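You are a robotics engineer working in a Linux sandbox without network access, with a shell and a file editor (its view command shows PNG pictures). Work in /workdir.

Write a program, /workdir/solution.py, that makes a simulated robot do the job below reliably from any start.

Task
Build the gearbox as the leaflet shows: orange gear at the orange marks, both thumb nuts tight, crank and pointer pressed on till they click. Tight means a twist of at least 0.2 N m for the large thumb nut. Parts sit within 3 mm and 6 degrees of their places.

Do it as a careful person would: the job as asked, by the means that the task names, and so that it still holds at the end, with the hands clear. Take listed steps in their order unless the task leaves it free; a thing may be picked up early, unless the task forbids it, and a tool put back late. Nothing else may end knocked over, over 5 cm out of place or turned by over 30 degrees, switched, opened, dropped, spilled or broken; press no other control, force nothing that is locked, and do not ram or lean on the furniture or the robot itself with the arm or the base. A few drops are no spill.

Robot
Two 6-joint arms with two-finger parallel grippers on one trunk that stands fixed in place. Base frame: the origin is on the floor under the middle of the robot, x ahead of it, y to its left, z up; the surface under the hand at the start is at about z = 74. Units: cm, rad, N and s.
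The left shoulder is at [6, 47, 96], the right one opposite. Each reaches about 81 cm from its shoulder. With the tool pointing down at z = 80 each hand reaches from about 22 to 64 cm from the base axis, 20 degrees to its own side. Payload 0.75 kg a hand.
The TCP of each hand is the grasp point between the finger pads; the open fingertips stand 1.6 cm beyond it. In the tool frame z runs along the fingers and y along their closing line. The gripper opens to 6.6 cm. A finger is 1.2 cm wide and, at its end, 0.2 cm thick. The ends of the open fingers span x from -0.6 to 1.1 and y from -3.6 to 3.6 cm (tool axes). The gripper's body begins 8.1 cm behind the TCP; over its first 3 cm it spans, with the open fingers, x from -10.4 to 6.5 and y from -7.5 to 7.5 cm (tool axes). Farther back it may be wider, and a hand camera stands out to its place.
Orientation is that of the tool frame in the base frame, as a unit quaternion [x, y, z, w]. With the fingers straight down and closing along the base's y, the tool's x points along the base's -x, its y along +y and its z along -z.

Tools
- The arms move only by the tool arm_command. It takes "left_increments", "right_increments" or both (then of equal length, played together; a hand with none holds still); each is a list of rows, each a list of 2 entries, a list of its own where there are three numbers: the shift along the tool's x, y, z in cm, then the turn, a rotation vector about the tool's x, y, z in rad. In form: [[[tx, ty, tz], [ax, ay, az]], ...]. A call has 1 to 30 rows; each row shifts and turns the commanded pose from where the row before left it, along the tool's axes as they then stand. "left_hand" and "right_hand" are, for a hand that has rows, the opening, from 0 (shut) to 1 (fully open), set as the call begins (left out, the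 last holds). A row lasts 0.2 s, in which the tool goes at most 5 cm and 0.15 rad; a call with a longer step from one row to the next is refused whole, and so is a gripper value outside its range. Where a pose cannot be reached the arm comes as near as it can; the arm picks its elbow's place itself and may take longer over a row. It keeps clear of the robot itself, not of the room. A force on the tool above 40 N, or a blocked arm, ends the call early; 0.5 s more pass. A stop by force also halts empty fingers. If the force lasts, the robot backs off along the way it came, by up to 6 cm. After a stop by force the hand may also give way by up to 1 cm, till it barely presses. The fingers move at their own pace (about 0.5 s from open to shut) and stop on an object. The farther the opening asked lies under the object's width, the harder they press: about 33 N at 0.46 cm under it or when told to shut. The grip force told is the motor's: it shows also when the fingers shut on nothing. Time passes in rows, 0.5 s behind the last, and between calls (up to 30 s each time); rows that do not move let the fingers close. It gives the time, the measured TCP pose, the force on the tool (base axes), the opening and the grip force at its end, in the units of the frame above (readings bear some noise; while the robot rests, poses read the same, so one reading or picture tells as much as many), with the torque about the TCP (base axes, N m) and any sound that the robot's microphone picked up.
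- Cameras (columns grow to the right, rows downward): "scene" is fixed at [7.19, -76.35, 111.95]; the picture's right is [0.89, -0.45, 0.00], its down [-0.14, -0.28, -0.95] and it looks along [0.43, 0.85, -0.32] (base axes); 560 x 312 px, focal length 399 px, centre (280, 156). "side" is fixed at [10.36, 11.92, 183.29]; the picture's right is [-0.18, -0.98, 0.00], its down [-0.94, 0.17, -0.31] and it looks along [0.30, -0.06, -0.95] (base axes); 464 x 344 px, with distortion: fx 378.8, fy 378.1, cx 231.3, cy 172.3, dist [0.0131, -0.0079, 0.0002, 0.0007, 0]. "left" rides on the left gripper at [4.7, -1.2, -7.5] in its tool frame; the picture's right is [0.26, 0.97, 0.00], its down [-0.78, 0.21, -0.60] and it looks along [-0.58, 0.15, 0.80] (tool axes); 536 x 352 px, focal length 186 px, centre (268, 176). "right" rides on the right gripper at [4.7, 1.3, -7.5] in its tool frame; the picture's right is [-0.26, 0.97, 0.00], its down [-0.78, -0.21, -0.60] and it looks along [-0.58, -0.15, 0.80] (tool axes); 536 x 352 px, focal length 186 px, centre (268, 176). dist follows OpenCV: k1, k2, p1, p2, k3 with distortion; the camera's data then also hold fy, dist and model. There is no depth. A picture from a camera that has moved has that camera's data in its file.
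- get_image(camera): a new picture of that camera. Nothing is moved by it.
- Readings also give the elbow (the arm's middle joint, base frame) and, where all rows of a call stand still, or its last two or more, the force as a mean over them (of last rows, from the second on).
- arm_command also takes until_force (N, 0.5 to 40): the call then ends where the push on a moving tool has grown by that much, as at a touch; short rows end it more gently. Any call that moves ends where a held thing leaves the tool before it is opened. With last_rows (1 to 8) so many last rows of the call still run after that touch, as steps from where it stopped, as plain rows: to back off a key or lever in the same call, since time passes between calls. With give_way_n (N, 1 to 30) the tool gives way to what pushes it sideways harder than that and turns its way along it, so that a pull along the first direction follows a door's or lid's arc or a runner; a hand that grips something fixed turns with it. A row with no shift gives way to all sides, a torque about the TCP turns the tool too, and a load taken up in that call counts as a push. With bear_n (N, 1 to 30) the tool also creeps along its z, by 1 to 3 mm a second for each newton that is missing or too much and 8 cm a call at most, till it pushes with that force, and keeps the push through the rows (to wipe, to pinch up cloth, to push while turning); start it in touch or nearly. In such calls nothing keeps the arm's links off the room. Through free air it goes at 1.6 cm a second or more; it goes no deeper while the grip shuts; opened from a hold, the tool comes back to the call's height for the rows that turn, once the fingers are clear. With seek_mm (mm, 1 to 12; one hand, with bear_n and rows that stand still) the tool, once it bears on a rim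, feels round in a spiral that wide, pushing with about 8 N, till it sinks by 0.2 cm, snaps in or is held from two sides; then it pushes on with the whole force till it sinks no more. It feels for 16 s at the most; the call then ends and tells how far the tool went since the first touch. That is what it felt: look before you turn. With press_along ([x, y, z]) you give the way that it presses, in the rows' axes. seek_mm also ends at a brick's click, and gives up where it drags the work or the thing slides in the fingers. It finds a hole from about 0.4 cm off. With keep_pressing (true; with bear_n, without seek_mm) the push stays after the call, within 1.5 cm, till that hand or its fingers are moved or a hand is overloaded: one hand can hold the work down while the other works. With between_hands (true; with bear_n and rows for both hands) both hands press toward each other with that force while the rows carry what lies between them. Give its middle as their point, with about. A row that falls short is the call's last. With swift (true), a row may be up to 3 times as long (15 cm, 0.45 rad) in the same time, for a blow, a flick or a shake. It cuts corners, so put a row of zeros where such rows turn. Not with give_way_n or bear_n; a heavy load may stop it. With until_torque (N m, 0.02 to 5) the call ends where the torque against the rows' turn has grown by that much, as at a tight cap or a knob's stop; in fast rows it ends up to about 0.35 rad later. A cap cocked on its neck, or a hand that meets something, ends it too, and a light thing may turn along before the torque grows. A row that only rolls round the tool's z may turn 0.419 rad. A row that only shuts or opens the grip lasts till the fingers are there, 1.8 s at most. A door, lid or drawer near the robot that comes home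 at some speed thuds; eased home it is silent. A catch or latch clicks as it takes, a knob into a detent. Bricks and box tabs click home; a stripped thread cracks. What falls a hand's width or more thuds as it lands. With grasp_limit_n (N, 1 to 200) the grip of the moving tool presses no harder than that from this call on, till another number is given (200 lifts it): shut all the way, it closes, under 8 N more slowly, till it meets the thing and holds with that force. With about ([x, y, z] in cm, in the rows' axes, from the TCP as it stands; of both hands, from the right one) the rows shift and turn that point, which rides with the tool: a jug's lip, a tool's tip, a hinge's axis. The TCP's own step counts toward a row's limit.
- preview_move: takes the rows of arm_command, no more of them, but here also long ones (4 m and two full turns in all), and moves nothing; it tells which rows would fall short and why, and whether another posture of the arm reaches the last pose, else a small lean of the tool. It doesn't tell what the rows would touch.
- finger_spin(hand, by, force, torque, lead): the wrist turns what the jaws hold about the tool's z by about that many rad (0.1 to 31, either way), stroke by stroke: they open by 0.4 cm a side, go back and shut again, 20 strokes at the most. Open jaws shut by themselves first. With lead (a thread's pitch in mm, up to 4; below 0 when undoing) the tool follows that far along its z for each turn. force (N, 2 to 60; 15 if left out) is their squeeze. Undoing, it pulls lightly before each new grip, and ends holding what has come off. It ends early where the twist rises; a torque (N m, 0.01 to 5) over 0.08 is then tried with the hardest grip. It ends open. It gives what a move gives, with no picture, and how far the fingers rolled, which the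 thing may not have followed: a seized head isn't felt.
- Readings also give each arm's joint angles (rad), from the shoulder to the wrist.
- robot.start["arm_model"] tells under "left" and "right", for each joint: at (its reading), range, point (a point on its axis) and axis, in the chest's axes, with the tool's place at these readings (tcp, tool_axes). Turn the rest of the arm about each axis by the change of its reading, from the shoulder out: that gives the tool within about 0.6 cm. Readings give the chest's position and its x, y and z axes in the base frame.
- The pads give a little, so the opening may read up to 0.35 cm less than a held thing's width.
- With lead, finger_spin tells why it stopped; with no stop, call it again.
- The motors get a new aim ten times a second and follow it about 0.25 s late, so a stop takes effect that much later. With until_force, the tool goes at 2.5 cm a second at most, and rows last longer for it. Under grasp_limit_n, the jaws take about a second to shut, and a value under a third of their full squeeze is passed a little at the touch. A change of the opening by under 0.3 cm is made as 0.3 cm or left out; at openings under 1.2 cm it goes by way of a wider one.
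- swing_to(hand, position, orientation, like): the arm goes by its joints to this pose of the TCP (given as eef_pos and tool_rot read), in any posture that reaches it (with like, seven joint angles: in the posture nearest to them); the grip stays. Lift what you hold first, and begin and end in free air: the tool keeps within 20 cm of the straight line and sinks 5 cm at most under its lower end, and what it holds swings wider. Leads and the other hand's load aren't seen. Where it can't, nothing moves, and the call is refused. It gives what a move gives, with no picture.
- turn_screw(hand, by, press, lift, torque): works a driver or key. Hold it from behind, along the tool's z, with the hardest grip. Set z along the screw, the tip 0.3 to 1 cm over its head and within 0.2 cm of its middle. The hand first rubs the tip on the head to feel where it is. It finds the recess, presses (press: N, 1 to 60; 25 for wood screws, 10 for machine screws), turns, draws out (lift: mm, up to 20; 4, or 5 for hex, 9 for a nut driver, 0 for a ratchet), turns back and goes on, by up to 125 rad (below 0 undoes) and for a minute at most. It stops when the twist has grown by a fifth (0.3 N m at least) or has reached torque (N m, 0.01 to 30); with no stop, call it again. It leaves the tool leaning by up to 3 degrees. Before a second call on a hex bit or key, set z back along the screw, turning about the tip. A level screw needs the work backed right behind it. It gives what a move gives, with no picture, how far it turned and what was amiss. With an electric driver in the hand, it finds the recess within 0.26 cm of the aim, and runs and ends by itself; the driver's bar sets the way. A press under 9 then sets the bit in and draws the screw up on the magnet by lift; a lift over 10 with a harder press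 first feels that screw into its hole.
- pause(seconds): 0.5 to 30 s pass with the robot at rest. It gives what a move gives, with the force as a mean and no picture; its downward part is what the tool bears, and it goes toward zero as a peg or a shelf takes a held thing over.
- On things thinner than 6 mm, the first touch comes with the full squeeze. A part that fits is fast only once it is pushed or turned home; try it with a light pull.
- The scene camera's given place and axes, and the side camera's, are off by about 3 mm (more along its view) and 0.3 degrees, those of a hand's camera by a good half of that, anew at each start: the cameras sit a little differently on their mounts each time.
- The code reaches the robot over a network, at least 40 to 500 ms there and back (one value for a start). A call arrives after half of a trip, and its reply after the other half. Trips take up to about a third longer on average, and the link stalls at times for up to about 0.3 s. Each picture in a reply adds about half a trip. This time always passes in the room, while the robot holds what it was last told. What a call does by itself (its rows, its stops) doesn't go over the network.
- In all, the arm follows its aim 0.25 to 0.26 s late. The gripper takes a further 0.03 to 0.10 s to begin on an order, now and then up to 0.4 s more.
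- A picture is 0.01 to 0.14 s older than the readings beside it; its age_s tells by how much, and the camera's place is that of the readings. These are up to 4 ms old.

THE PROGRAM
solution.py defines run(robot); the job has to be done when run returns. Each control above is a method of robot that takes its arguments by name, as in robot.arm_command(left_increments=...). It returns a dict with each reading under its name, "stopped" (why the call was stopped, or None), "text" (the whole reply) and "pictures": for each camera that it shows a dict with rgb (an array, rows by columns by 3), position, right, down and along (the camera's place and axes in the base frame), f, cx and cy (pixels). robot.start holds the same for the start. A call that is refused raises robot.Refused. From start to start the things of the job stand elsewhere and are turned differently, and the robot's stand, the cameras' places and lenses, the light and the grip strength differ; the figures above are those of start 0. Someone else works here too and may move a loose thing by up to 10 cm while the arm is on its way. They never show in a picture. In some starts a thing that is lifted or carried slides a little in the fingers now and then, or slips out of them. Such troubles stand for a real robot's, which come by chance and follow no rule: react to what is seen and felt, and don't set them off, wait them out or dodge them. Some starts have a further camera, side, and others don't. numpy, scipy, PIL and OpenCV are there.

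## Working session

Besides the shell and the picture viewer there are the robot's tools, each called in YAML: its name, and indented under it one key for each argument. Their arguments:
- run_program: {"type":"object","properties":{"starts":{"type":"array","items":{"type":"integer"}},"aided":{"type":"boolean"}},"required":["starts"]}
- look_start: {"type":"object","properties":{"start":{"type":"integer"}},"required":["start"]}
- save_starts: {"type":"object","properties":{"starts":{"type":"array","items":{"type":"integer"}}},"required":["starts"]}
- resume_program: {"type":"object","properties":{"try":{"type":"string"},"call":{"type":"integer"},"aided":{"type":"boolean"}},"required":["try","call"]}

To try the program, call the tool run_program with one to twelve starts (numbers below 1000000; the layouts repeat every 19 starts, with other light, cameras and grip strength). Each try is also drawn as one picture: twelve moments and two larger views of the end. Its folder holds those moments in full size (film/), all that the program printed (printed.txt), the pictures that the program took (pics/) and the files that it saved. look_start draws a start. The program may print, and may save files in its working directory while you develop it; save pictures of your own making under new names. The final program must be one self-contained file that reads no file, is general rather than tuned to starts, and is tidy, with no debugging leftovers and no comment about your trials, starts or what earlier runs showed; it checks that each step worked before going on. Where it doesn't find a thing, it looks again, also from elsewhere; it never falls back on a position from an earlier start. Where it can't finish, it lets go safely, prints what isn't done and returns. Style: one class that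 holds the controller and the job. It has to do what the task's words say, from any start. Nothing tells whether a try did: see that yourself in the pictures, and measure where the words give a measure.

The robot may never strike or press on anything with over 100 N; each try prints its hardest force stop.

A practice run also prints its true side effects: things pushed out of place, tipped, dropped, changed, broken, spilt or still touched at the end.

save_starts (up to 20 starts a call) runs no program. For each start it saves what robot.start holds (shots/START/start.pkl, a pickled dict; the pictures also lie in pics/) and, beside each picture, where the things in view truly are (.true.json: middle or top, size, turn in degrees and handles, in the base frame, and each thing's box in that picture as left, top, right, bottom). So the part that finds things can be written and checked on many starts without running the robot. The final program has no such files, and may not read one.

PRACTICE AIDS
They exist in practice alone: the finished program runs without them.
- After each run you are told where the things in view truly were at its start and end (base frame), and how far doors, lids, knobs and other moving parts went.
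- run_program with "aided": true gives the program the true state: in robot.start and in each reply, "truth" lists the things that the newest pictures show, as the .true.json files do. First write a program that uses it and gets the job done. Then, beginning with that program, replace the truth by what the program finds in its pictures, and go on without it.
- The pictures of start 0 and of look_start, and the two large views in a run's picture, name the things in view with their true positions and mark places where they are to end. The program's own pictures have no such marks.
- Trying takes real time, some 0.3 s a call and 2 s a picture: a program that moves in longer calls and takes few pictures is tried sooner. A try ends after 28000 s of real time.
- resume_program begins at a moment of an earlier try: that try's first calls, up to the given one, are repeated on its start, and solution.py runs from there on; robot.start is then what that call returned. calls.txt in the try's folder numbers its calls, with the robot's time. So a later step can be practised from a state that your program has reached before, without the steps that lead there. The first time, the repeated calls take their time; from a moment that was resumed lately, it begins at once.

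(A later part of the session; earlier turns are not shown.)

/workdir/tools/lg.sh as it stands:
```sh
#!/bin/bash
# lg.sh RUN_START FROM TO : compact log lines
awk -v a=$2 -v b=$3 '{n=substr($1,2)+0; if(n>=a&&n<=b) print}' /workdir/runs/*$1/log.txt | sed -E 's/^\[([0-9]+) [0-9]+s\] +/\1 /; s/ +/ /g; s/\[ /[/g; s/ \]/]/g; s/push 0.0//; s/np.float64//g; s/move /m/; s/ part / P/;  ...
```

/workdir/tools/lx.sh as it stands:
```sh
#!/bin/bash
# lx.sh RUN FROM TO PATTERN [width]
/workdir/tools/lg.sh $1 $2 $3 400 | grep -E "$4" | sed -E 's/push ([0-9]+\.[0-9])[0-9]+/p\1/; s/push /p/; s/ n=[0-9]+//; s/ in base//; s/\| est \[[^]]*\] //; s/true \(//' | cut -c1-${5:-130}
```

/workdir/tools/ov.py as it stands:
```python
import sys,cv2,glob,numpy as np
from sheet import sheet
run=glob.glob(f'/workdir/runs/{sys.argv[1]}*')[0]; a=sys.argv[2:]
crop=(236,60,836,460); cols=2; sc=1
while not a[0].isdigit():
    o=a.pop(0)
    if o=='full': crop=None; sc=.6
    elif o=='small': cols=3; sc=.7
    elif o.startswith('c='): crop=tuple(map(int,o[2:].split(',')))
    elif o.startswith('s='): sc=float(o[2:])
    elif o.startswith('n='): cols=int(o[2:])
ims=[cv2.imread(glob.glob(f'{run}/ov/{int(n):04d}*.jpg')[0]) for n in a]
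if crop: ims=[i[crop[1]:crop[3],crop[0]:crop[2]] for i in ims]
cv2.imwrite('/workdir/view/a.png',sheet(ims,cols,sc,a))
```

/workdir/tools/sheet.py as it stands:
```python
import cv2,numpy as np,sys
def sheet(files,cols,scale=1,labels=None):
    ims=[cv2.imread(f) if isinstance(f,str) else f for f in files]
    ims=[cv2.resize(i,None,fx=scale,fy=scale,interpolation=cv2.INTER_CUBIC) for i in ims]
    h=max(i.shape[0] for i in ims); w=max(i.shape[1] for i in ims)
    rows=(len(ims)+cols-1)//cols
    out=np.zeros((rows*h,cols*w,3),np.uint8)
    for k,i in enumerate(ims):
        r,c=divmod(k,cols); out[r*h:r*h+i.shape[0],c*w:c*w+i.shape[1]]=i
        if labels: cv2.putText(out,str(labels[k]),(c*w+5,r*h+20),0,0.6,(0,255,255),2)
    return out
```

View /workdir/view/a.png

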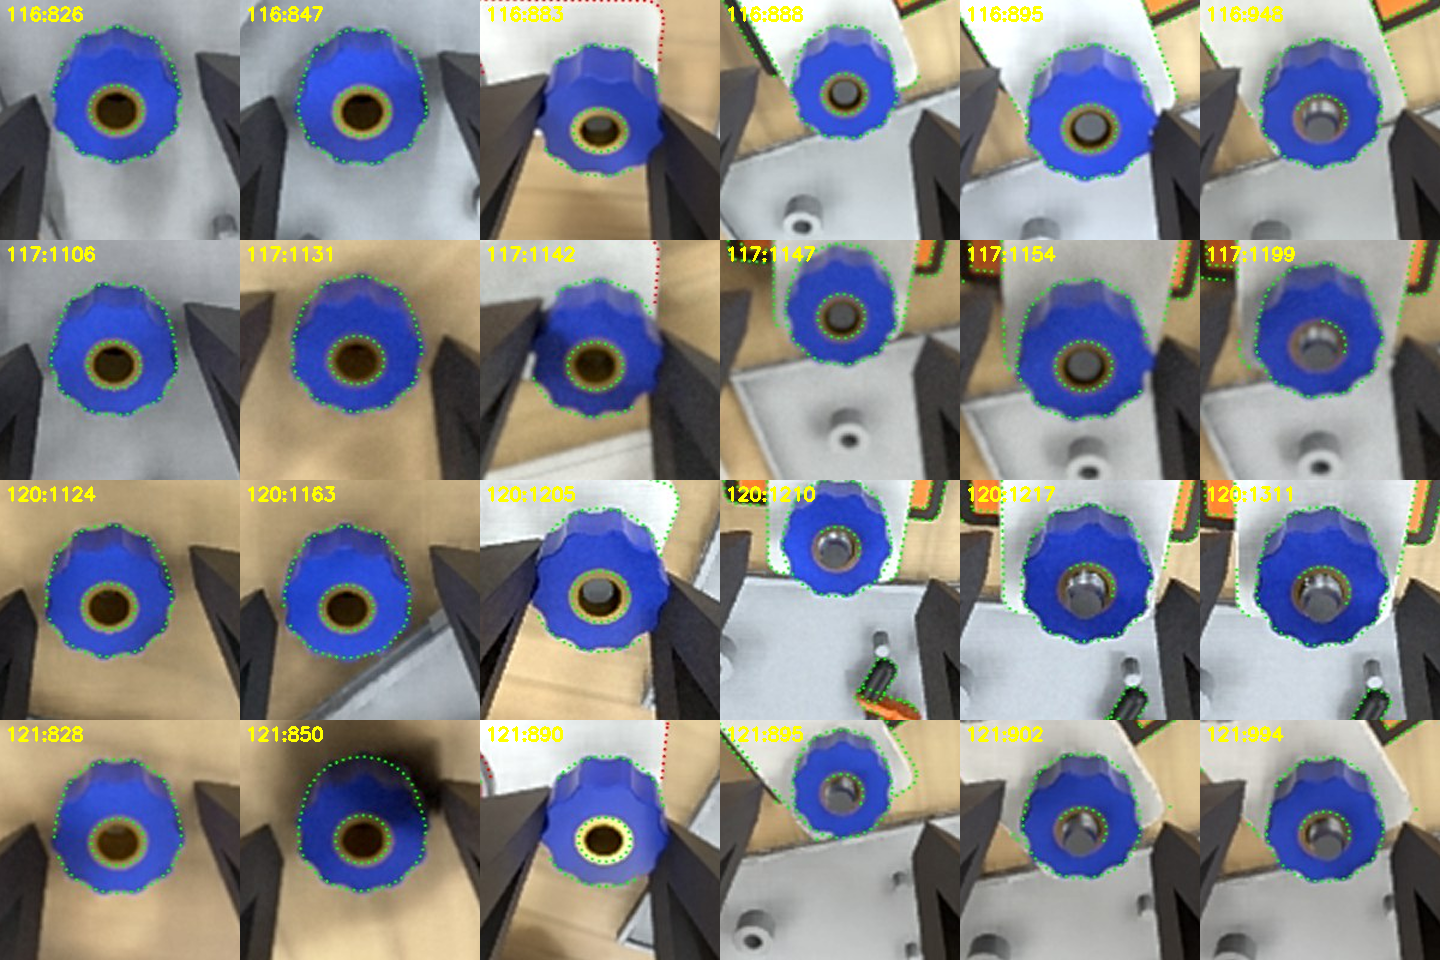

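```bash
cd /workdir; cat src/f_plan.py
```

```text
    # ------------------------------------------------------------ planning

    def obstacles(self, without=None):
        found = [apply(self.pose_of(part), part.shape.cloud) for part in self.parts
                 if part.pose is not None and part is not without and not any(part is hand.held for hand in self.hands)]
        if self.leaflet is not None:
            sheet = np.mgrid[-LEAFLET[0] / 2 - 1:LEAFLET[0] / 2 + 1.1:2, 0:LEAFLET[1] + 1.5:2, 1:2].reshape(3, -1).T
            found.append(apply(self.leaflet, sheet))
        return np.vstack(found)

    def posture_cost(self, hand, poses):
        """How awkward tool poses, and those just above them, are for an arm; infinite out of reach."""
        cost = 3 * np.arccos(np.clip(-poses[..., 2, 2], -1, 1)) ** 2
        for lift in (0, 2.5):
            q, distance = joints_for(hand.shoulder - lift * UP, poses)
            _, lean, _, roll, pitch, twist = np.moveaxis(q, -1, 0)
            fine = (24 < distance) & (distance < STRETCH) & (.32 < pitch) & (pitch < 2.05) & (np.abs(roll) < 2.5)
            fine &= (np.abs(twist) < 2.85) & (lean < 1.15)
            cost = cost + np.where(fine, .06 * np.maximum(distance - 56, 0) ** 2 + .06 * twist ** 2 + .15 * roll ** 2
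                                   + 3 * np.maximum(.65 - pitch, 0) ** 2, np.inf)
        x, y, z = np.moveaxis(poses[..., :3, :3] @ HAND_CORNERS.T + poses[..., :3, 3:], -2, 0)
        clear = (z > TABLE + .5) & (np.hypot(x, np.maximum(np.abs(y) - TRUNK[0], 0)) > TRUNK[1])
        return np.where(clear.all(-1), cost, np.inf)

    def shun_cost(self, poses):
        """What it costs that tool poses are like those of grips that came to nothing."""
        return sum(1.2 * np.exp(4 * ((poses[..., :3, :3] * rot).sum((-2, -1)) - 3)) for rot in self.shunned)

    def contact_cost(self, pose, opening, points, graze):
        """How near the hand comes to the table and to the points; infinite if it touches, or its fingertips more than graze them."""
        points = apply(inverse(pose), points[np.linalg.norm(points - pose[:3, 3], axis=1) < 24])
        fingers = finger(-1, opening) + finger(1, opening)
        cost = 0.
        for part in fingers + HAND_BODY:
            fine = part is fingers[0] or part is fingers[3]
            gap = apply(pose, part.points)[:, 2].min() - TABLE + .3 * fine
            if len(points):
                gap = min(gap, depth_in(part, points).min())
            gap = gap * 4 + .3 if fine else gap
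            if gap < .5 - 4 * graze * fine:
                return np.inf
            cost += max(0, 2 - gap) ** 2
        return cost

    def best_pose(self, costs, poses, opening, points, graze=0.):
        """The whole cost and the number of the best of the tool poses, whose postures cost so much."""
        best = np.inf, None
        for number in np.argsort(costs):
            if costs[number] >= best[0]:
                break
            cost = costs[number] + self.contact_cost(poses[number], opening, points, graze)
            if cost < best[0]:
                best = cost, number
        return best

    def alike(self, part, pose):
        """The poses in which a part lies just as in this one."""
        count = part.shape.symmetry or 24
        return np.array([spun(pose, 2 * np.pi * k / count) for k in range(count)])

    def lying(self, part):
        """A loose part's pose, raised as far as it is thought to reach into the table."""
        pose = self.pose_of(part)
        return shifted(pose, UP * max(0, TABLE - apply(pose, part.shape.points)[:, 2].min()))

    def resting(self, kind, rot, spot, level=TABLE):
        return frame(np.r_[spot[:2] - (rot @ kind.centre)[:2], level - (kind.points @ rot[2]).min()], rot)

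    def free_places(self, part, rots):
        """Poses with these orientations in which the part would rest on the bare table, clear of all else."""
        others, found = self.obstacles(part)[:, :2], []
        along, across, gap = (2, 3, 1.5) if part is self.bridge else (5, 6, 2.5)
        for spot in np.mgrid[22:64:along, -40:50:across].reshape(2, -1).T:
            if self.on_table(self.wood, ring(2, spot, 8)).min() < .3:
                continue
            near = others[np.linalg.norm(others - spot, axis=1) < part.shape.radius + 3]
            for rot in rots:
                pose = self.resting(part.shape, rot, spot)
                own = apply(pose, part.shape.cloud[::5])[:, :2]
                if self.on_table(self.wood, own).min() > .3 and np.linalg.norm(own[:, None] - near, axis=2).min(initial=9) > gap:
                    found.append(pose)
        return found

    def stopovers(self, part):
        """Places where the part could be set down to be gripped anew, each as the poses that lie alike."""
        headings = ROUND[:18] if part is self.bridge else ROUND[::3]
        rots = [about_z(heading) @ rest for rest in part.shape.stable
                for heading in headings[:1 if rest[2, 2] > .99 and not part.shape.symmetry else None]]
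        return [self.alike(part, pose) for pose in self.free_places(part, rots)]

    def plan(self, part, targets):
        """The first grip on the cheapest way to one of the targets, straight or by way of the table."""
        options = [(hand, grip) for hand in self.hands for grip in part.shape.grips]
        places = [self.alike(part, self.lying(part)), np.array(targets)]
        points = self.obstacles(part)
        postures, exact, cost = {}, {}, np.zeros((len(options), 0))
        for more in (False, True):
            places += self.stopovers(part) if more else []
            for place in range(cost.shape[1], len(places)):
                for hand in self.hands:
                    mine = [k for k, option in enumerate(options) if option[0] is hand]
                    tools = places[place][None] @ np.array([options[k][1].frame for k in mine])[:, None]
                    costs = self.posture_cost(hand, tools) + self.shun_cost(tools) * (place == 0)
                    postures.update({(k, place): row for k, row in zip(mine, costs)})
                cost = np.c_[cost, [postures[k, place].min() + options[k][1].cost / 2 for k in range(len(options))]]
            while True:
                total, way = cheapest_way(cost)
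                unsure = [edge for edge in way if edge not in exact]
                if not unsure:
                    break
                for k, place in unsure:
                    grip = options[k][1]
                    value, exact[k, place] = self.best_pose(postures[k, place], places[place] @ grip.frame, grip.width + .9, points)
                    cost[k, place] = value + grip.cost / 2
            if total < REGRIP + .5:
                break
        if not way:
            return None
        (k, _), (_, place) = way[:2]
        hand, grip = options[k]
        return Record(cost=total, hand=hand, grip=grip, take=places[0][exact[k, 0]] @ grip.frame, final=place == 1, targets=places[place])

    def plan_tumble(self, part):
        """The easiest of the grips that turn a part over."""
        points, plans = self.obstacles(part), []
        for hand in self.hands:
            for grip in part.shape.tumbles:
                take = self.lying(part) @ grip.frame
                cost = self.best_pose(self.posture_cost(hand, take[None]), [take], grip.width + .9, points)[0] + grip.cost
                if np.isfinite(cost) and abs(take[2, 1]) < .3:
                    plans.append(Record(cost=cost, hand=hand, grip=grip, take=take, final=False))
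        return min(plans, key=lambda plan: plan.cost, default=None)

    def plan_fetch(self, part):
        """The easiest grip across a part's hub from any side, even askew, which is good enough to move it elsewhere."""
        pose, hub, points = self.lying(part), part.shape.grips[0], self.obstacles(part)
        level = apply(hub.frame, FINGERTIP)[2]
        place = apply(pose, [0, 0, np.clip(part.shape.centre[2], level - .1, level + .3)])
        rots = np.array([about_z(heading) @ turn([slope, 0, 0]) @ leaning(0, tilt)
                         for heading in ROUND for slope in (0, -.17, .17, -.33, .33) for tilt in np.radians(np.arange(-50, 51, 5))])
        takes = np.array([frame(place - rot @ FINGERTIP, rot) for rot in rots if abs(rot[:, 1] @ pose[:3, 2]) < .35])
        best = Record(cost=np.inf)
        for hand in self.hands:
            costs = self.posture_cost(hand, takes) + self.shun_cost(takes) + 15 * (takes[:, :3, 1] @ pose[:3, 2]) ** 2
            for number in np.argsort(costs):
                if costs[number] >= best.cost:
                    break
                x, y, z = (apply(inverse(takes[number]) @ pose, part.shape.cloud) - FINGERTIP).T
                width = max(hub.width, 2 * np.abs(y[(np.abs(x) < .9 - .3 * z) & (z < .2)]).max(initial=0))
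                cost = costs[number] + width - hub.width + self.contact_cost(takes[number], width + .9, points, .1)
                if cost < best.cost and width < WIDEST - 1:
                    grip = Record(frame=inverse(pose) @ takes[number], width=width, least=hub.width, tilt=0.)
                    best = Record(cost=cost, hand=hand, grip=grip, take=takes[number], final=False)
        return best if np.isfinite(best.cost) else None

    def obstacles_later(self, part):
        """What will stand in the way of taking a part when the gearbox is all but built."""
        built = [apply(self.pose_of(self.base) @ step.seat, step.parts[0].shape.cloud) for step in self.steps()[:-2]]
        return np.vstack([self.obstacles(part)] + built)

    def handy(self, part, pose, points, most):
        """Whether a part that lies at a pose among these points can be taken in a fitting grip, for less than a cost."""
        takes = np.vstack([self.alike(part, pose) @ grip.frame for grip in part.shape.grips])
        opening = max(grip.width for grip in part.shape.grips) + .9
        return any(self.best_pose(self.posture_cost(hand, takes), takes, opening, points)[0] < most for hand in self.hands)

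    def plan_put(self, hand, targets):
        """The cost of the best of the targets for the held part, as it is held, and that target."""
        tools = targets @ inverse(hand.held.pose)
        cost, number = self.best_pose(self.posture_cost(hand, tools), tools, hand.opening + .9, self.obstacles(), graze=.3)
        return cost, None if number is None else targets[number]

    def around(self, seat, holds, without=None):
        """For each hand and grip, the tool poses all round a seat's axis, going clockwise, and what each costs."""
        points = self.obstacles(without)
        for hand in self.hands:
            for grip in holds:
                poses = np.array([spun(seat, -angle) @ grip.frame for angle in ROUND])
                costs = self.posture_cost(hand, poses)
                for k in np.flatnonzero(np.isfinite(costs)):
                    costs[k] += self.contact_cost(shifted(poses[k], .4 * UP), grip.width + 1., points, .3)
                yield hand, grip, poses, costs

    def plan_strokes(self, nut, seat):
        """The hand, the grip and the first angle of the longest easy turn about a seat, and the length of that turn."""
        best = -np.inf, None
        for hand, grip, _, costs in self.around(self.pose_of(self.base) @ seat, nut.shape.grips, nut):
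            for first in range(len(ROUND)):
                run = np.roll(costs, -first)[:21]
                values = 4 * np.log(ROUND[5:21]) - np.maximum.accumulate(run)[5:]
                if values.max() > best[0]:
                    best = values.max(), Record(hand=hand, grip=grip, opening=grip.width + 1.1, first=ROUND[first], sweep=ROUND[5 + values.argmax()])
        if best[1] is None:
            raise Unfinished(f'no hand can turn the {nut.name}')
        return best[1]

    def plan_press(self, pose, top):
        """The hand and the tool's orientation that can best press on a part at this pose, so high over its underside."""
        best = np.inf, None
        for hand, grip, poses, costs in self.around(pose, grips([(0, 0, top)], .6, tilts=np.r_[TILTS, .07, .2])):
            costs = costs + 4 * grip.tilt + .2 * np.abs(joints_for(hand.shoulder, poses)[0] - hand.joints).sum(1)
            if costs.min() < best[0]:
                best = costs.min(), Record(hand=hand, like=poses[costs.argmin(), :3, :3])
        if best[1] is None:
            raise Unfinished('no hand can press the part home')
        return best[1]
```

```bash
cd /workdir; cat src/d_motion.py; grep -n -A8 "^def leaning\|^def tool_for\|^def aligning\|^def tilt_of\|^def spun" src/a_geo.py; grep -n "^FINGERTIP\|^STRETCH\|^TABLE\|^DOWN\|^SIDES" src/*.py
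```

```text
    # ------------------------------------------------------------ moving

    def call(self, tool, **arguments):
        self.reply = getattr(self.robot, tool)(**arguments)
        for hand in self.hands:
            self.read(hand, self.reply)
        self.clicked |= any(sound in str(self.reply.get('heard')) for sound in ('click', 'snap'))
        return self.reply

    def sync(self, hand):
        """Sets the commanded pose outright, in free air, so that it is known again."""
        try:
            reply = self.call('swing_to', hand=hand.name, position=hand.command[:3, 3].tolist(),
                              orientation=Rotation.from_matrix(hand.command[:3, :3]).as_quat().tolist(),
                              like=list(self.reply[f'{hand.name}_joint angles']))
            hand.synced = not reply['stopped']
        except self.robot.Refused:
            hand.synced = False

    def send(self, hand, poses, opening=None, **options):
        """Plays the poses as the hand's commands, in rows rounded as the robot takes them.

        True if all were played. After a stop the commanded poses of both hands are no longer known exactly.
        """
        rows = []
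        for pose in poses:
            step = inverse(hand.command) @ pose
            count = int(max(np.linalg.norm(step[:3, 3]) / 4.8, np.linalg.norm(turn_vector(step[:3, :3])) / .145)) + 1
            for left in range(count, 0, -1):
                step = inverse(hand.command) @ pose
                shift, vector = (step[:3, 3] / left).round(2), (turn_vector(step[:3, :3]) / left).round(4)
                rows.append([shift.tolist(), vector.tolist()])
                hand.command = hand.command @ frame(shift, turn(vector))
        if opening is not None:
            options[f'{hand.name}_hand'] = min(1., opening / WIDEST)
        hand.parked = False
        for first in range(0, len(rows), 30):
            reply = self.call('arm_command', **{f'{hand.name}_increments': rows[first:first + 30]}, **options)
            if reply['stopped'] or 'out of reach' in reply['text']:
                for either in self.hands:
                    either.command = links(either.shoulder, either.joints - sag(either.shoulder, either.joints, NO_PUSH))[0]
                    either.synced = False
                if hand.held and 'left the tool' in (reply['stopped'] or ''):
                    self.dropped(hand)
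                return False
        return True

    def follow(self, hand, path, opening=None, push=NO_PUSH, free=False, **options):
        """Leads the joints along true joint angles, each command ahead by its joint's sag and friction.

        The fingertips' push (N) changes to the new one on the way.
        From moves through free air, what the model of the joints misses is learnt, and a command gone astray is noticed.
        """
        path = np.array(path) - hand.error[:6] - hand.error[6:]
        mark, way = hand.joints - sag(hand.shoulder, hand.joints, hand.push), np.zeros(6)
        poses = [] if opening is None else [hand.command]
        for row, q in enumerate(path):
            bend = sag(hand.shoulder, q, hand.push + (push - hand.push) * (row + 1) / len(path))
            aim = q - bend
            moved = np.abs(aim - mark) > 7e-4
            way[moved], mark[moved] = np.sign(aim - mark)[moved], aim[moved]
            poses.append(links(hand.shoulder, aim - hand.bias + way * (FRICTION + LOAD_FRICTION * np.abs(bend)))[0])
        done = self.send(hand, poses, opening, **options)
        if done and free and hand.synced and not hand.push.any():
            hand.bias += .06 * np.clip(hand.joints - path[-1], -.005, .005) * np.abs(way)
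            miss = inverse(links(hand.shoulder, path[-1])[0]) @ links(hand.shoulder, hand.joints)[0]
            hand.synced = np.linalg.norm(miss[:3, 3]) < .8 and np.linalg.norm(turn_vector(miss[:3, :3])) < .028
        hand.push = push * done
        return done

    def lean(self, hand, push, rows=4):
        """Changes the fingertips' push where they are."""
        return self.follow(hand, [hand.joints + hand.error[:6] + hand.error[6:]] * rows, push=push)

    def give(self, hand):
        """How far the fingertips yield to a push on something below them, in cm for each newton."""
        bent = [links(hand.shoulder, hand.joints + sag(hand.shoulder, hand.joints, push))[0] for push in (-UP, NO_PUSH)]
        return apply(bent[0], FINGERTIP)[2] - apply(bent[1], FINGERTIP)[2]

    def line(self, hand, start, goal, speed, about=np.zeros(3)):
        """Joint angles, one set a row, that take a point on the tool straight from one pose to another."""
        vector = turn_vector(goal[:3, :3] @ start[:3, :3].T)
        first, last = apply(start, about), apply(goal, about)
        count = int(max(np.linalg.norm(last - first), 18 * np.linalg.norm(vector)) / (.2 * speed) * 1.3) + 2
        poses = []
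        for share in np.sin(np.arange(1, count + 1) / count * np.pi / 2):
            rot = turn(vector * share) @ start[:3, :3]
            poses.append(frame(first + share * (last - first) - rot @ about, rot))
        return list(joints_for(hand.shoulder, np.array(poses), STRETCH + .6)[0])

    def move(self, hand, goal, speed=5., **options):
        return self.follow(hand, self.line(hand, self.pose_of(hand), goal, speed), **options)

    def rise(self, hand, height, speed=4.):
        return self.move(hand, shifted(self.pose_of(hand), height * UP), speed)

    def set_jaws(self, hand, opening, **options):
        self.send(hand, [hand.command], opening, **options)

    def clear_pose(self, hand, pose):
        """The pose, raised over all that stands on the table and drawn back from the leaflet."""
        points = np.vstack([FINGERTIP] + [part.points for part in HAND_BODY[:3]])
        if hand.held:
            points = np.vstack([points, apply(hand.held.pose, hand.held.shape.points)])
        floor = TABLE + (12.8 if self.pointer.seat is None else 15.)
        pose = shifted(pose, UP * max(0, floor - apply(pose, points)[:, 2].min()))
        if self.leaflet is not None:
            along, up, out = apply(inverse(self.leaflet) @ pose, points).T
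            beside = np.maximum(np.abs(along) - LEAFLET[0] / 2 - 2, 0) + np.maximum(up - LEAFLET[1] - 2, 0)
            pose = shifted(pose, self.leaflet[:3, 2] * max(0, (3 - 2 * beside - out).max()))
        return pose

    def travel(self, hand, goal, opening=None, tries=2):
        """Goes up, across and down to the goal, with the other arm out of the way."""
        for other in self.hands:
            if other is not hand and not other.parked and abs(goal[1, 3]) < 40:
                self.park(other)
        start = self.pose_of(hand)
        top, end = self.clear_pose(hand, start), self.clear_pose(hand, goal)
        path = self.line(hand, start, shifted(start, UP * (top[2, 3] - start[2, 3])), 12.) if top[2, 3] > start[2, 3] + .1 else []
        if path and (not hand.synced or opening is not None and abs(opening - hand.opening) > .5):
            if not self.follow(hand, path):
                return False
            path = []
        if not hand.synced:
            self.sync(hand)
        first, last = (joints_for(hand.shoulder, pose, STRETCH)[0] for pose in (top, end))
        count = int(np.max(np.abs(last - first) / [.06, .07, .09, .11, .11, .13]) * 1.2) + 2
        for share in np.arange(1, count + 1) / count:
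            pose = links(hand.shoulder, first + (last - first) * (share - .4 * np.sin(2 * np.pi * share) / np.pi))[0]
            path.append(joints_for(hand.shoulder, self.clear_pose(hand, pose), STRETCH)[0])
        done = self.follow(hand, path + self.line(hand, end, goal, 10.), opening, free=True)
        return done if hand.synced or not done or tries == 1 else self.travel(hand, goal, opening, tries - 1)

    def park(self, hand):
        hand.parked = self.travel(hand, frame([hand.shoulder[0] + 24, hand.side * 44, TABLE + 24], leaning(-.15 * hand.side, 0)))

    def viewing(self, hand, target, distance, heading=0., tilt=0.):
        """A tool pose that has the target in the clear part of the picture, from a heading beside the arm's own."""
        x, y = (target - hand.shoulder)[:2]
        poses, leans = [], np.arange(-.45, .95, .05)
        for lean in leans:
            rot = leaning(math.atan2(y, x) + heading * hand.side, lean)
            sight = rot @ hand.camera.pose[:3, :3] @ [0, -.4, .92]
            poses.append(frame(target - distance * sight - rot @ hand.camera.pose[:3, 3], rot))
        q, reach = joints_for(hand.shoulder, np.array(poses))
        awkward = np.maximum(np.abs(reach - 44) - 13, 0) + 20 * np.maximum(q[:, 4] - 2, 0)
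        return poses[np.argmin(awkward + np.abs(leans - tilt))]
42:def aligning(start, end):
43-    """The shortest rotation that takes one unit vector to another."""
44-    axis = np.cross(start, end)
45-    size = np.linalg.norm(axis)
46-    return turn(axis / size * math.atan2(size, start @ end) if size > 1e-9 else [0, math.pi * (start @ end < 0), 0])
47-
48-
49-def frame(place=(0, 0, 0), rot=None):
50-    out = np.eye(4)
--
73:def spun(f, angle):
74-    return frame(f[:3, 3], f[:3, :3] @ about_z(angle))
75-
76-
77-def turned(f, vector, about):
78-    """A frame turned by a rotation vector about a point."""
79-    rot = turn(vector)
80-    return frame(about + rot @ (f[:3, 3] - about), rot @ f[:3, :3])
81-
--
88:def tilt_of(f):
89-    return math.acos(min(1., max(-1., f[2, 2])))
90-
91-
92-def ramp(value, low, high):
93-    return np.clip((value - low) / (high - low), 0, 1)
94-
95-
96-def select(record, keep):
--
145:def leaning(heading, tilt):
146-    """The tool's orientation with level closing line, the fingers leaning toward a heading."""
147-    return about_z(heading) @ about_y(-tilt) @ DOWN
148-
149-
150-# ---------------------------------------------------------------- solids
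151-
152-def ring(radius, centre=(0, 0), count=24):
153-    angle = np.arange(count) * 2 * np.pi / count
src/a_geo.py:13:DOWN = np.diag([-1., 1., -1.])
src/a_geo.py:14:TABLE = 74.
src/a_geo.py:103:STRETCH = 59.4
src/a_geo.py:106:FINGERTIP = np.array([.36, 0., 1.61])
src/c_core.py:13:SIDES = ((.7, .3), (-.3, .3), (.2, 0), (1.1, .5))
```

```bash
cd /workdir/tools; ./lx.sh 040_start125 0 9999 "STEP 1[1-4]|PRINT|BORE|RELEASE|PRESSED|BEFORE|TAKE|DOUBT|AGAIN|RETRY|INSPECT|!!" 170 | sed -n '/STEP 14/,$p' | head -70
```

```text
1510 === STEP 14 bearing
1510 TAKE bearing right cost 3.33 grip 36.0 final True at [53.8 -21.6 75.4] tilt 1
1539 PRESSED bearing [6.07 -0.11 9.87] axis [-0.015 0.013] | [52.0, 3.8, 84.3], 44, [83.0, 85.7])
1540 BORE False
1540 RELEASE bearing [5.96 -0.12 9.72] axis [-0.011 0.013] | [52.0, 3.8, 84.3], 44, [83.0, 85.7])
1544 PRINT Setback: the bearing is not where it was; trying again.
1553 RETRY bearing lost True stayed False
1566 INSPECT bearing [50.7 28.9 75.1] -> []
1621 INSPECT crank [83.5 -51.9 75.8] -> []
1629 INSPECT crank [44.9 -31.3 75.1] -> []
1638 INSPECT bearing [50.7 27.9 75.1] -> []
1646 INSPECT bearing [69.7 -51.5 75.1] -> []
1655 INSPECT bearing [56.6 18.6 75.1] -> []
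1701 INSPECT crank [50.8 27.9 76.1] -> []
1710 INSPECT crank [27.7 -4.1 76.1] -> []
1719 INSPECT bearing [84.7 21 75.1] -> []
1727 INSPECT bearing [28.4 24.7 75.1] -> []
1774 INSPECT crank [50.9 27.8 76.1] -> []
1782 INSPECT crank [79.9 -50.7 75.1] -> []
1790 INSPECT crank [74.5 -51.9 75.1] -> []
1799 INSPECT bearing [53 15.3 75.1] -> []
1805 INSPECT bearing [50.7 27.7 75.1] -> [([50.1, 28.1, 76.1], 44, (0.67), False, (0.58))]
1805 TAKE bearing left cost 1.78 grip 29.0 final True at [50.1 28.1 76.1] tilt 44
1807 PRINT Setback: the bearing is not where it was; trying again.
1807 RETRY bearing lost True stayed False
1820 INSPECT bearing [50.2 27.9 75.1] -> []
1836 INSPECT bearing [50.6 27.8 75.1] -> []
1844 INSPECT bearing [55.1 19 75.1] -> []
1889 INSPECT crank [44.5 -48.8 75.1] -> []
1897 INSPECT crank [83.6 -51.9 75.8] -> []
1906 INSPECT bearing [50.6 27.8 75.1] -> []
1952 INSPECT crank [51.1 27.7 76.1] -> []
1960 INSPECT crank [28 24.3 76.1] -> []
1969 INSPECT crank [28.2 -4.6 75.2] -> []
1978 INSPECT bearing [52.8 15.3 75.1] -> []
1986 INSPECT bearing [84.6 21 75.1] -> []
1994 INSPECT bearing [28.4 24.3 75.1] -> []
2041 INSPECT crank [51 27.6 76.1] -> []
2049 INSPECT crank [80.1 -50.6 75.1] -> []
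2057 INSPECT crank [73.7 -51.5 75.8] -> []
2066 INSPECT bearing [52.7 14.3 75.1] -> []
2074 INSPECT bearing [50.5 27.8 75.1] -> []
2082 INSPECT bearing [55.3 18.4 75.1] -> []
```

```bash
cd /workdir/tools; ./lg.sh 040_start125 1510 1556 150 | head -90; ls ../runs/040_start125/ov | awk -F. '$1>=1510 && $1<=1566' | sed 's/.jpg//' | tr '\n' ' '
```

```text
1510 look l oran:0.7
1510 DONE 13 in 124 calls sup 1.0 bearing in base [2.04 -0.11 7.76] axis [-0.024 -0.039] | est [53.13 7.64 82.14] | true ([53.0, 7.6, 82.0], 0, [81.6,
1510 SAVED s14 1510
1510 === STEP 14 bearing
1510 TAKE bearing right cost 3.33 grip 36.0 final True at [53.8 -21.6 75.4] tilt 1
1511 ml n=28 e[0.1 -0.2 -1] F [3 -1 1]  
1512 mr n=22 e[-0.9 -0.9 -0] F [0 -1 1]  
1513 look r 
1514 mr n=8 e[-0.1 -1.1 -0.4] F [2 1 1]  
1515 look r thum:0.0
1516 mr n=3 e[-0.4 -2.6 -0.9] F [-2 -1 1]  
1517 mr n=2 e[-0.6 -2.2 -1.8] F [-3 -1 3]  
1518 mr n=2 e[0.1 -1.8 -1.4] F [-2 -1 0]  
1519 mr n=2 e[0.3 -1.5 -0.8] F [-2 -1 -1]  
1520 look r thum:0.0
1521 mr n=2 e[3 -0.4 1.4] F [-1 -0 1]  
1522 mr n=2 e[0 -1.5 -0.7] F [2 -1 0]  
1523 mr n=2 e[-0.5 -0.4 -1.1] F [-4 -2 1]  
1524 mr n=2 e[-0.2 -1.2 -0.7] F [-2 -1 -0]  
1526 mr n=7 e[0.6 -0.6 0.7] F [4 2 -4]  P[30.03 8.54 3.59] [-0.02 -0.01]
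1527 look r thum:0.0 bear:1.0
1527 in hand [0.2 -0.01 0.11] [-0.02 0.01] open 2.47
1528 mr n=25 e[-0.7 0.6 -2.5] F [2 1 1]  P[6.01 -0.27 11.75] [-0.01 0]
1529 look r brid:0.6 bear:0.6
1529 REFIT bearing [0.09 0 -0.41] [-0 16 -0]
1530 mr n=14 e[0.5 -0.1 0.7] F [1 -0 3]  P[5.74 -0.38 10.47] [-0.01 0]
1531 look r brid:0.7 bear:0.0 bear:0.6
1531 REFIT bearing [0.27 0 0.14] [-0 1 -0]
1532 mr n=2 e[0.1 -1 -0.8] F [3 2 -2]  P[5.84 -0.44 10.5] [-0.01 0.01]
1533 look r yell:0.7 brid:0.7 bear:0.1 bear:0.7
1534 mr n=4 e[1.5 -1.3 6.5] F [-2 0 6]  P[5.85 -0.25 10.51] [0 -0]
1535 mr n=3 e[-3.3 1 -0.3] F [-3 0 8] push 4.0 P[5.95 -0.46 10.19] [-0.01 0.02]
1536 mr n=4 e[-3 1.8 3.4] F [-2 0 7] push 3.9297599697319927 P[5.91 -0.18 10.2] [-0 0.01]
1536 work 0 0.1
1537 mr n=9 e[-3.4 0.6 -0.8] F [-2 -1 8] push 3.9297599697319927 P[6.03 -0.21 10.07] [-0.01 0.01]
1538 mr n=3 e[-2.7 1.8 2.6] F [-2 -1 8] push 4.484758791786269 P[5.88 -0.06 10.08] [-0 0.01]
1538 work 0 0.1
1539 mr n=9 e[-3.5 0.1 -1.7] F [0 -0 6] push 4.484758791786269 P[6.07 -0.11 9.87] [-0.01 0.01]
1539 PRESSED bearing in base [6.07 -0.11 9.87] axis [-0.015 0.013] | est [52.3 3.99 84.25] | true ([52.0, 3.8, 84.3], 44, [83.0, 85.7])
1540 look r brid:0.6 bear:0.3 bear:0.5
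1540 REFIT bearing [0.26 0 0.15] [0 0 0]
1540 BORE False
1540 RELEASE bearing in base [5.96 -0.12 9.72] axis [-0.011 0.013] | est [52.32 4.07 84.1] | true ([52.0, 3.8, 84.3], 44, [83.0, 85.7])
1541 mr n=3 e[-1 -0.6 -0.4] F [1 0 0] push 3.0 tip [5.76 -0.11 10.62]
1543 mr n=3 e[-2.5 -0.8 -3.4] F [0 0 -2]  
1544 look r gree:0.5 bear:0.2 bear:0.7
1544 LOSE bearing
1544 PRINT Setback: the bearing is not where it was; trying again.
1545 mr n=3 e[-0.7 0.3 -2.4] F [0 1 -2]  
1546 mr n=14 e[0 0.3 -3.6] F [-3 -5 -0]  
1547 look r base:0.7 oran:0.7
1547 REFIT bearing [0 0 1.75] [0 0 0]
1548 mr n=19 e[0.3 -0.3 -0.7] F [5 5 0]  
1549 look r gree:0.7 bear:0.7
1549 REFIT bearing [0 0 1.5] [0 0 0]
1550 mr n=11 e[-0.2 -0.1 -2] F [-2 -3 0]  
1551 look r blue:0.7 brid:0.7
1551 REFIT bearing [0 0 1.5] [0 0 0]
1552 mr n=15 e[1.2 1.9 1.3] F [-1 -2 -0]  
1553 look r gree:0.5 bear:0.1
1553 LOSE bearing
1553 RETRY bearing lost True stayed False
1554 mr n=28 e[-0.2 1.1 1.5] F [2 1 1]  
1555 ml n=21 e[0.9 0.3 -0.1] F [-3 4 -1]  
1556 look l oran:0.7 yell:0.6 gree:0.7 brid:0.6 bear:0.3
1510 1513 1515 1520 1527 1529 1531 1533 1540 1544 1547 1549 1551 1553 1556 1558 1560 1562 1564 1566 
```

```bash
cd /workdir/tools; python ov.py 040_start125 c=336,100,736,400 n=3 s=1 1520 1527 1529 1531 1533 1540 1544 1547 1549 1551 1553 1556
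```

```text
(no output)
```

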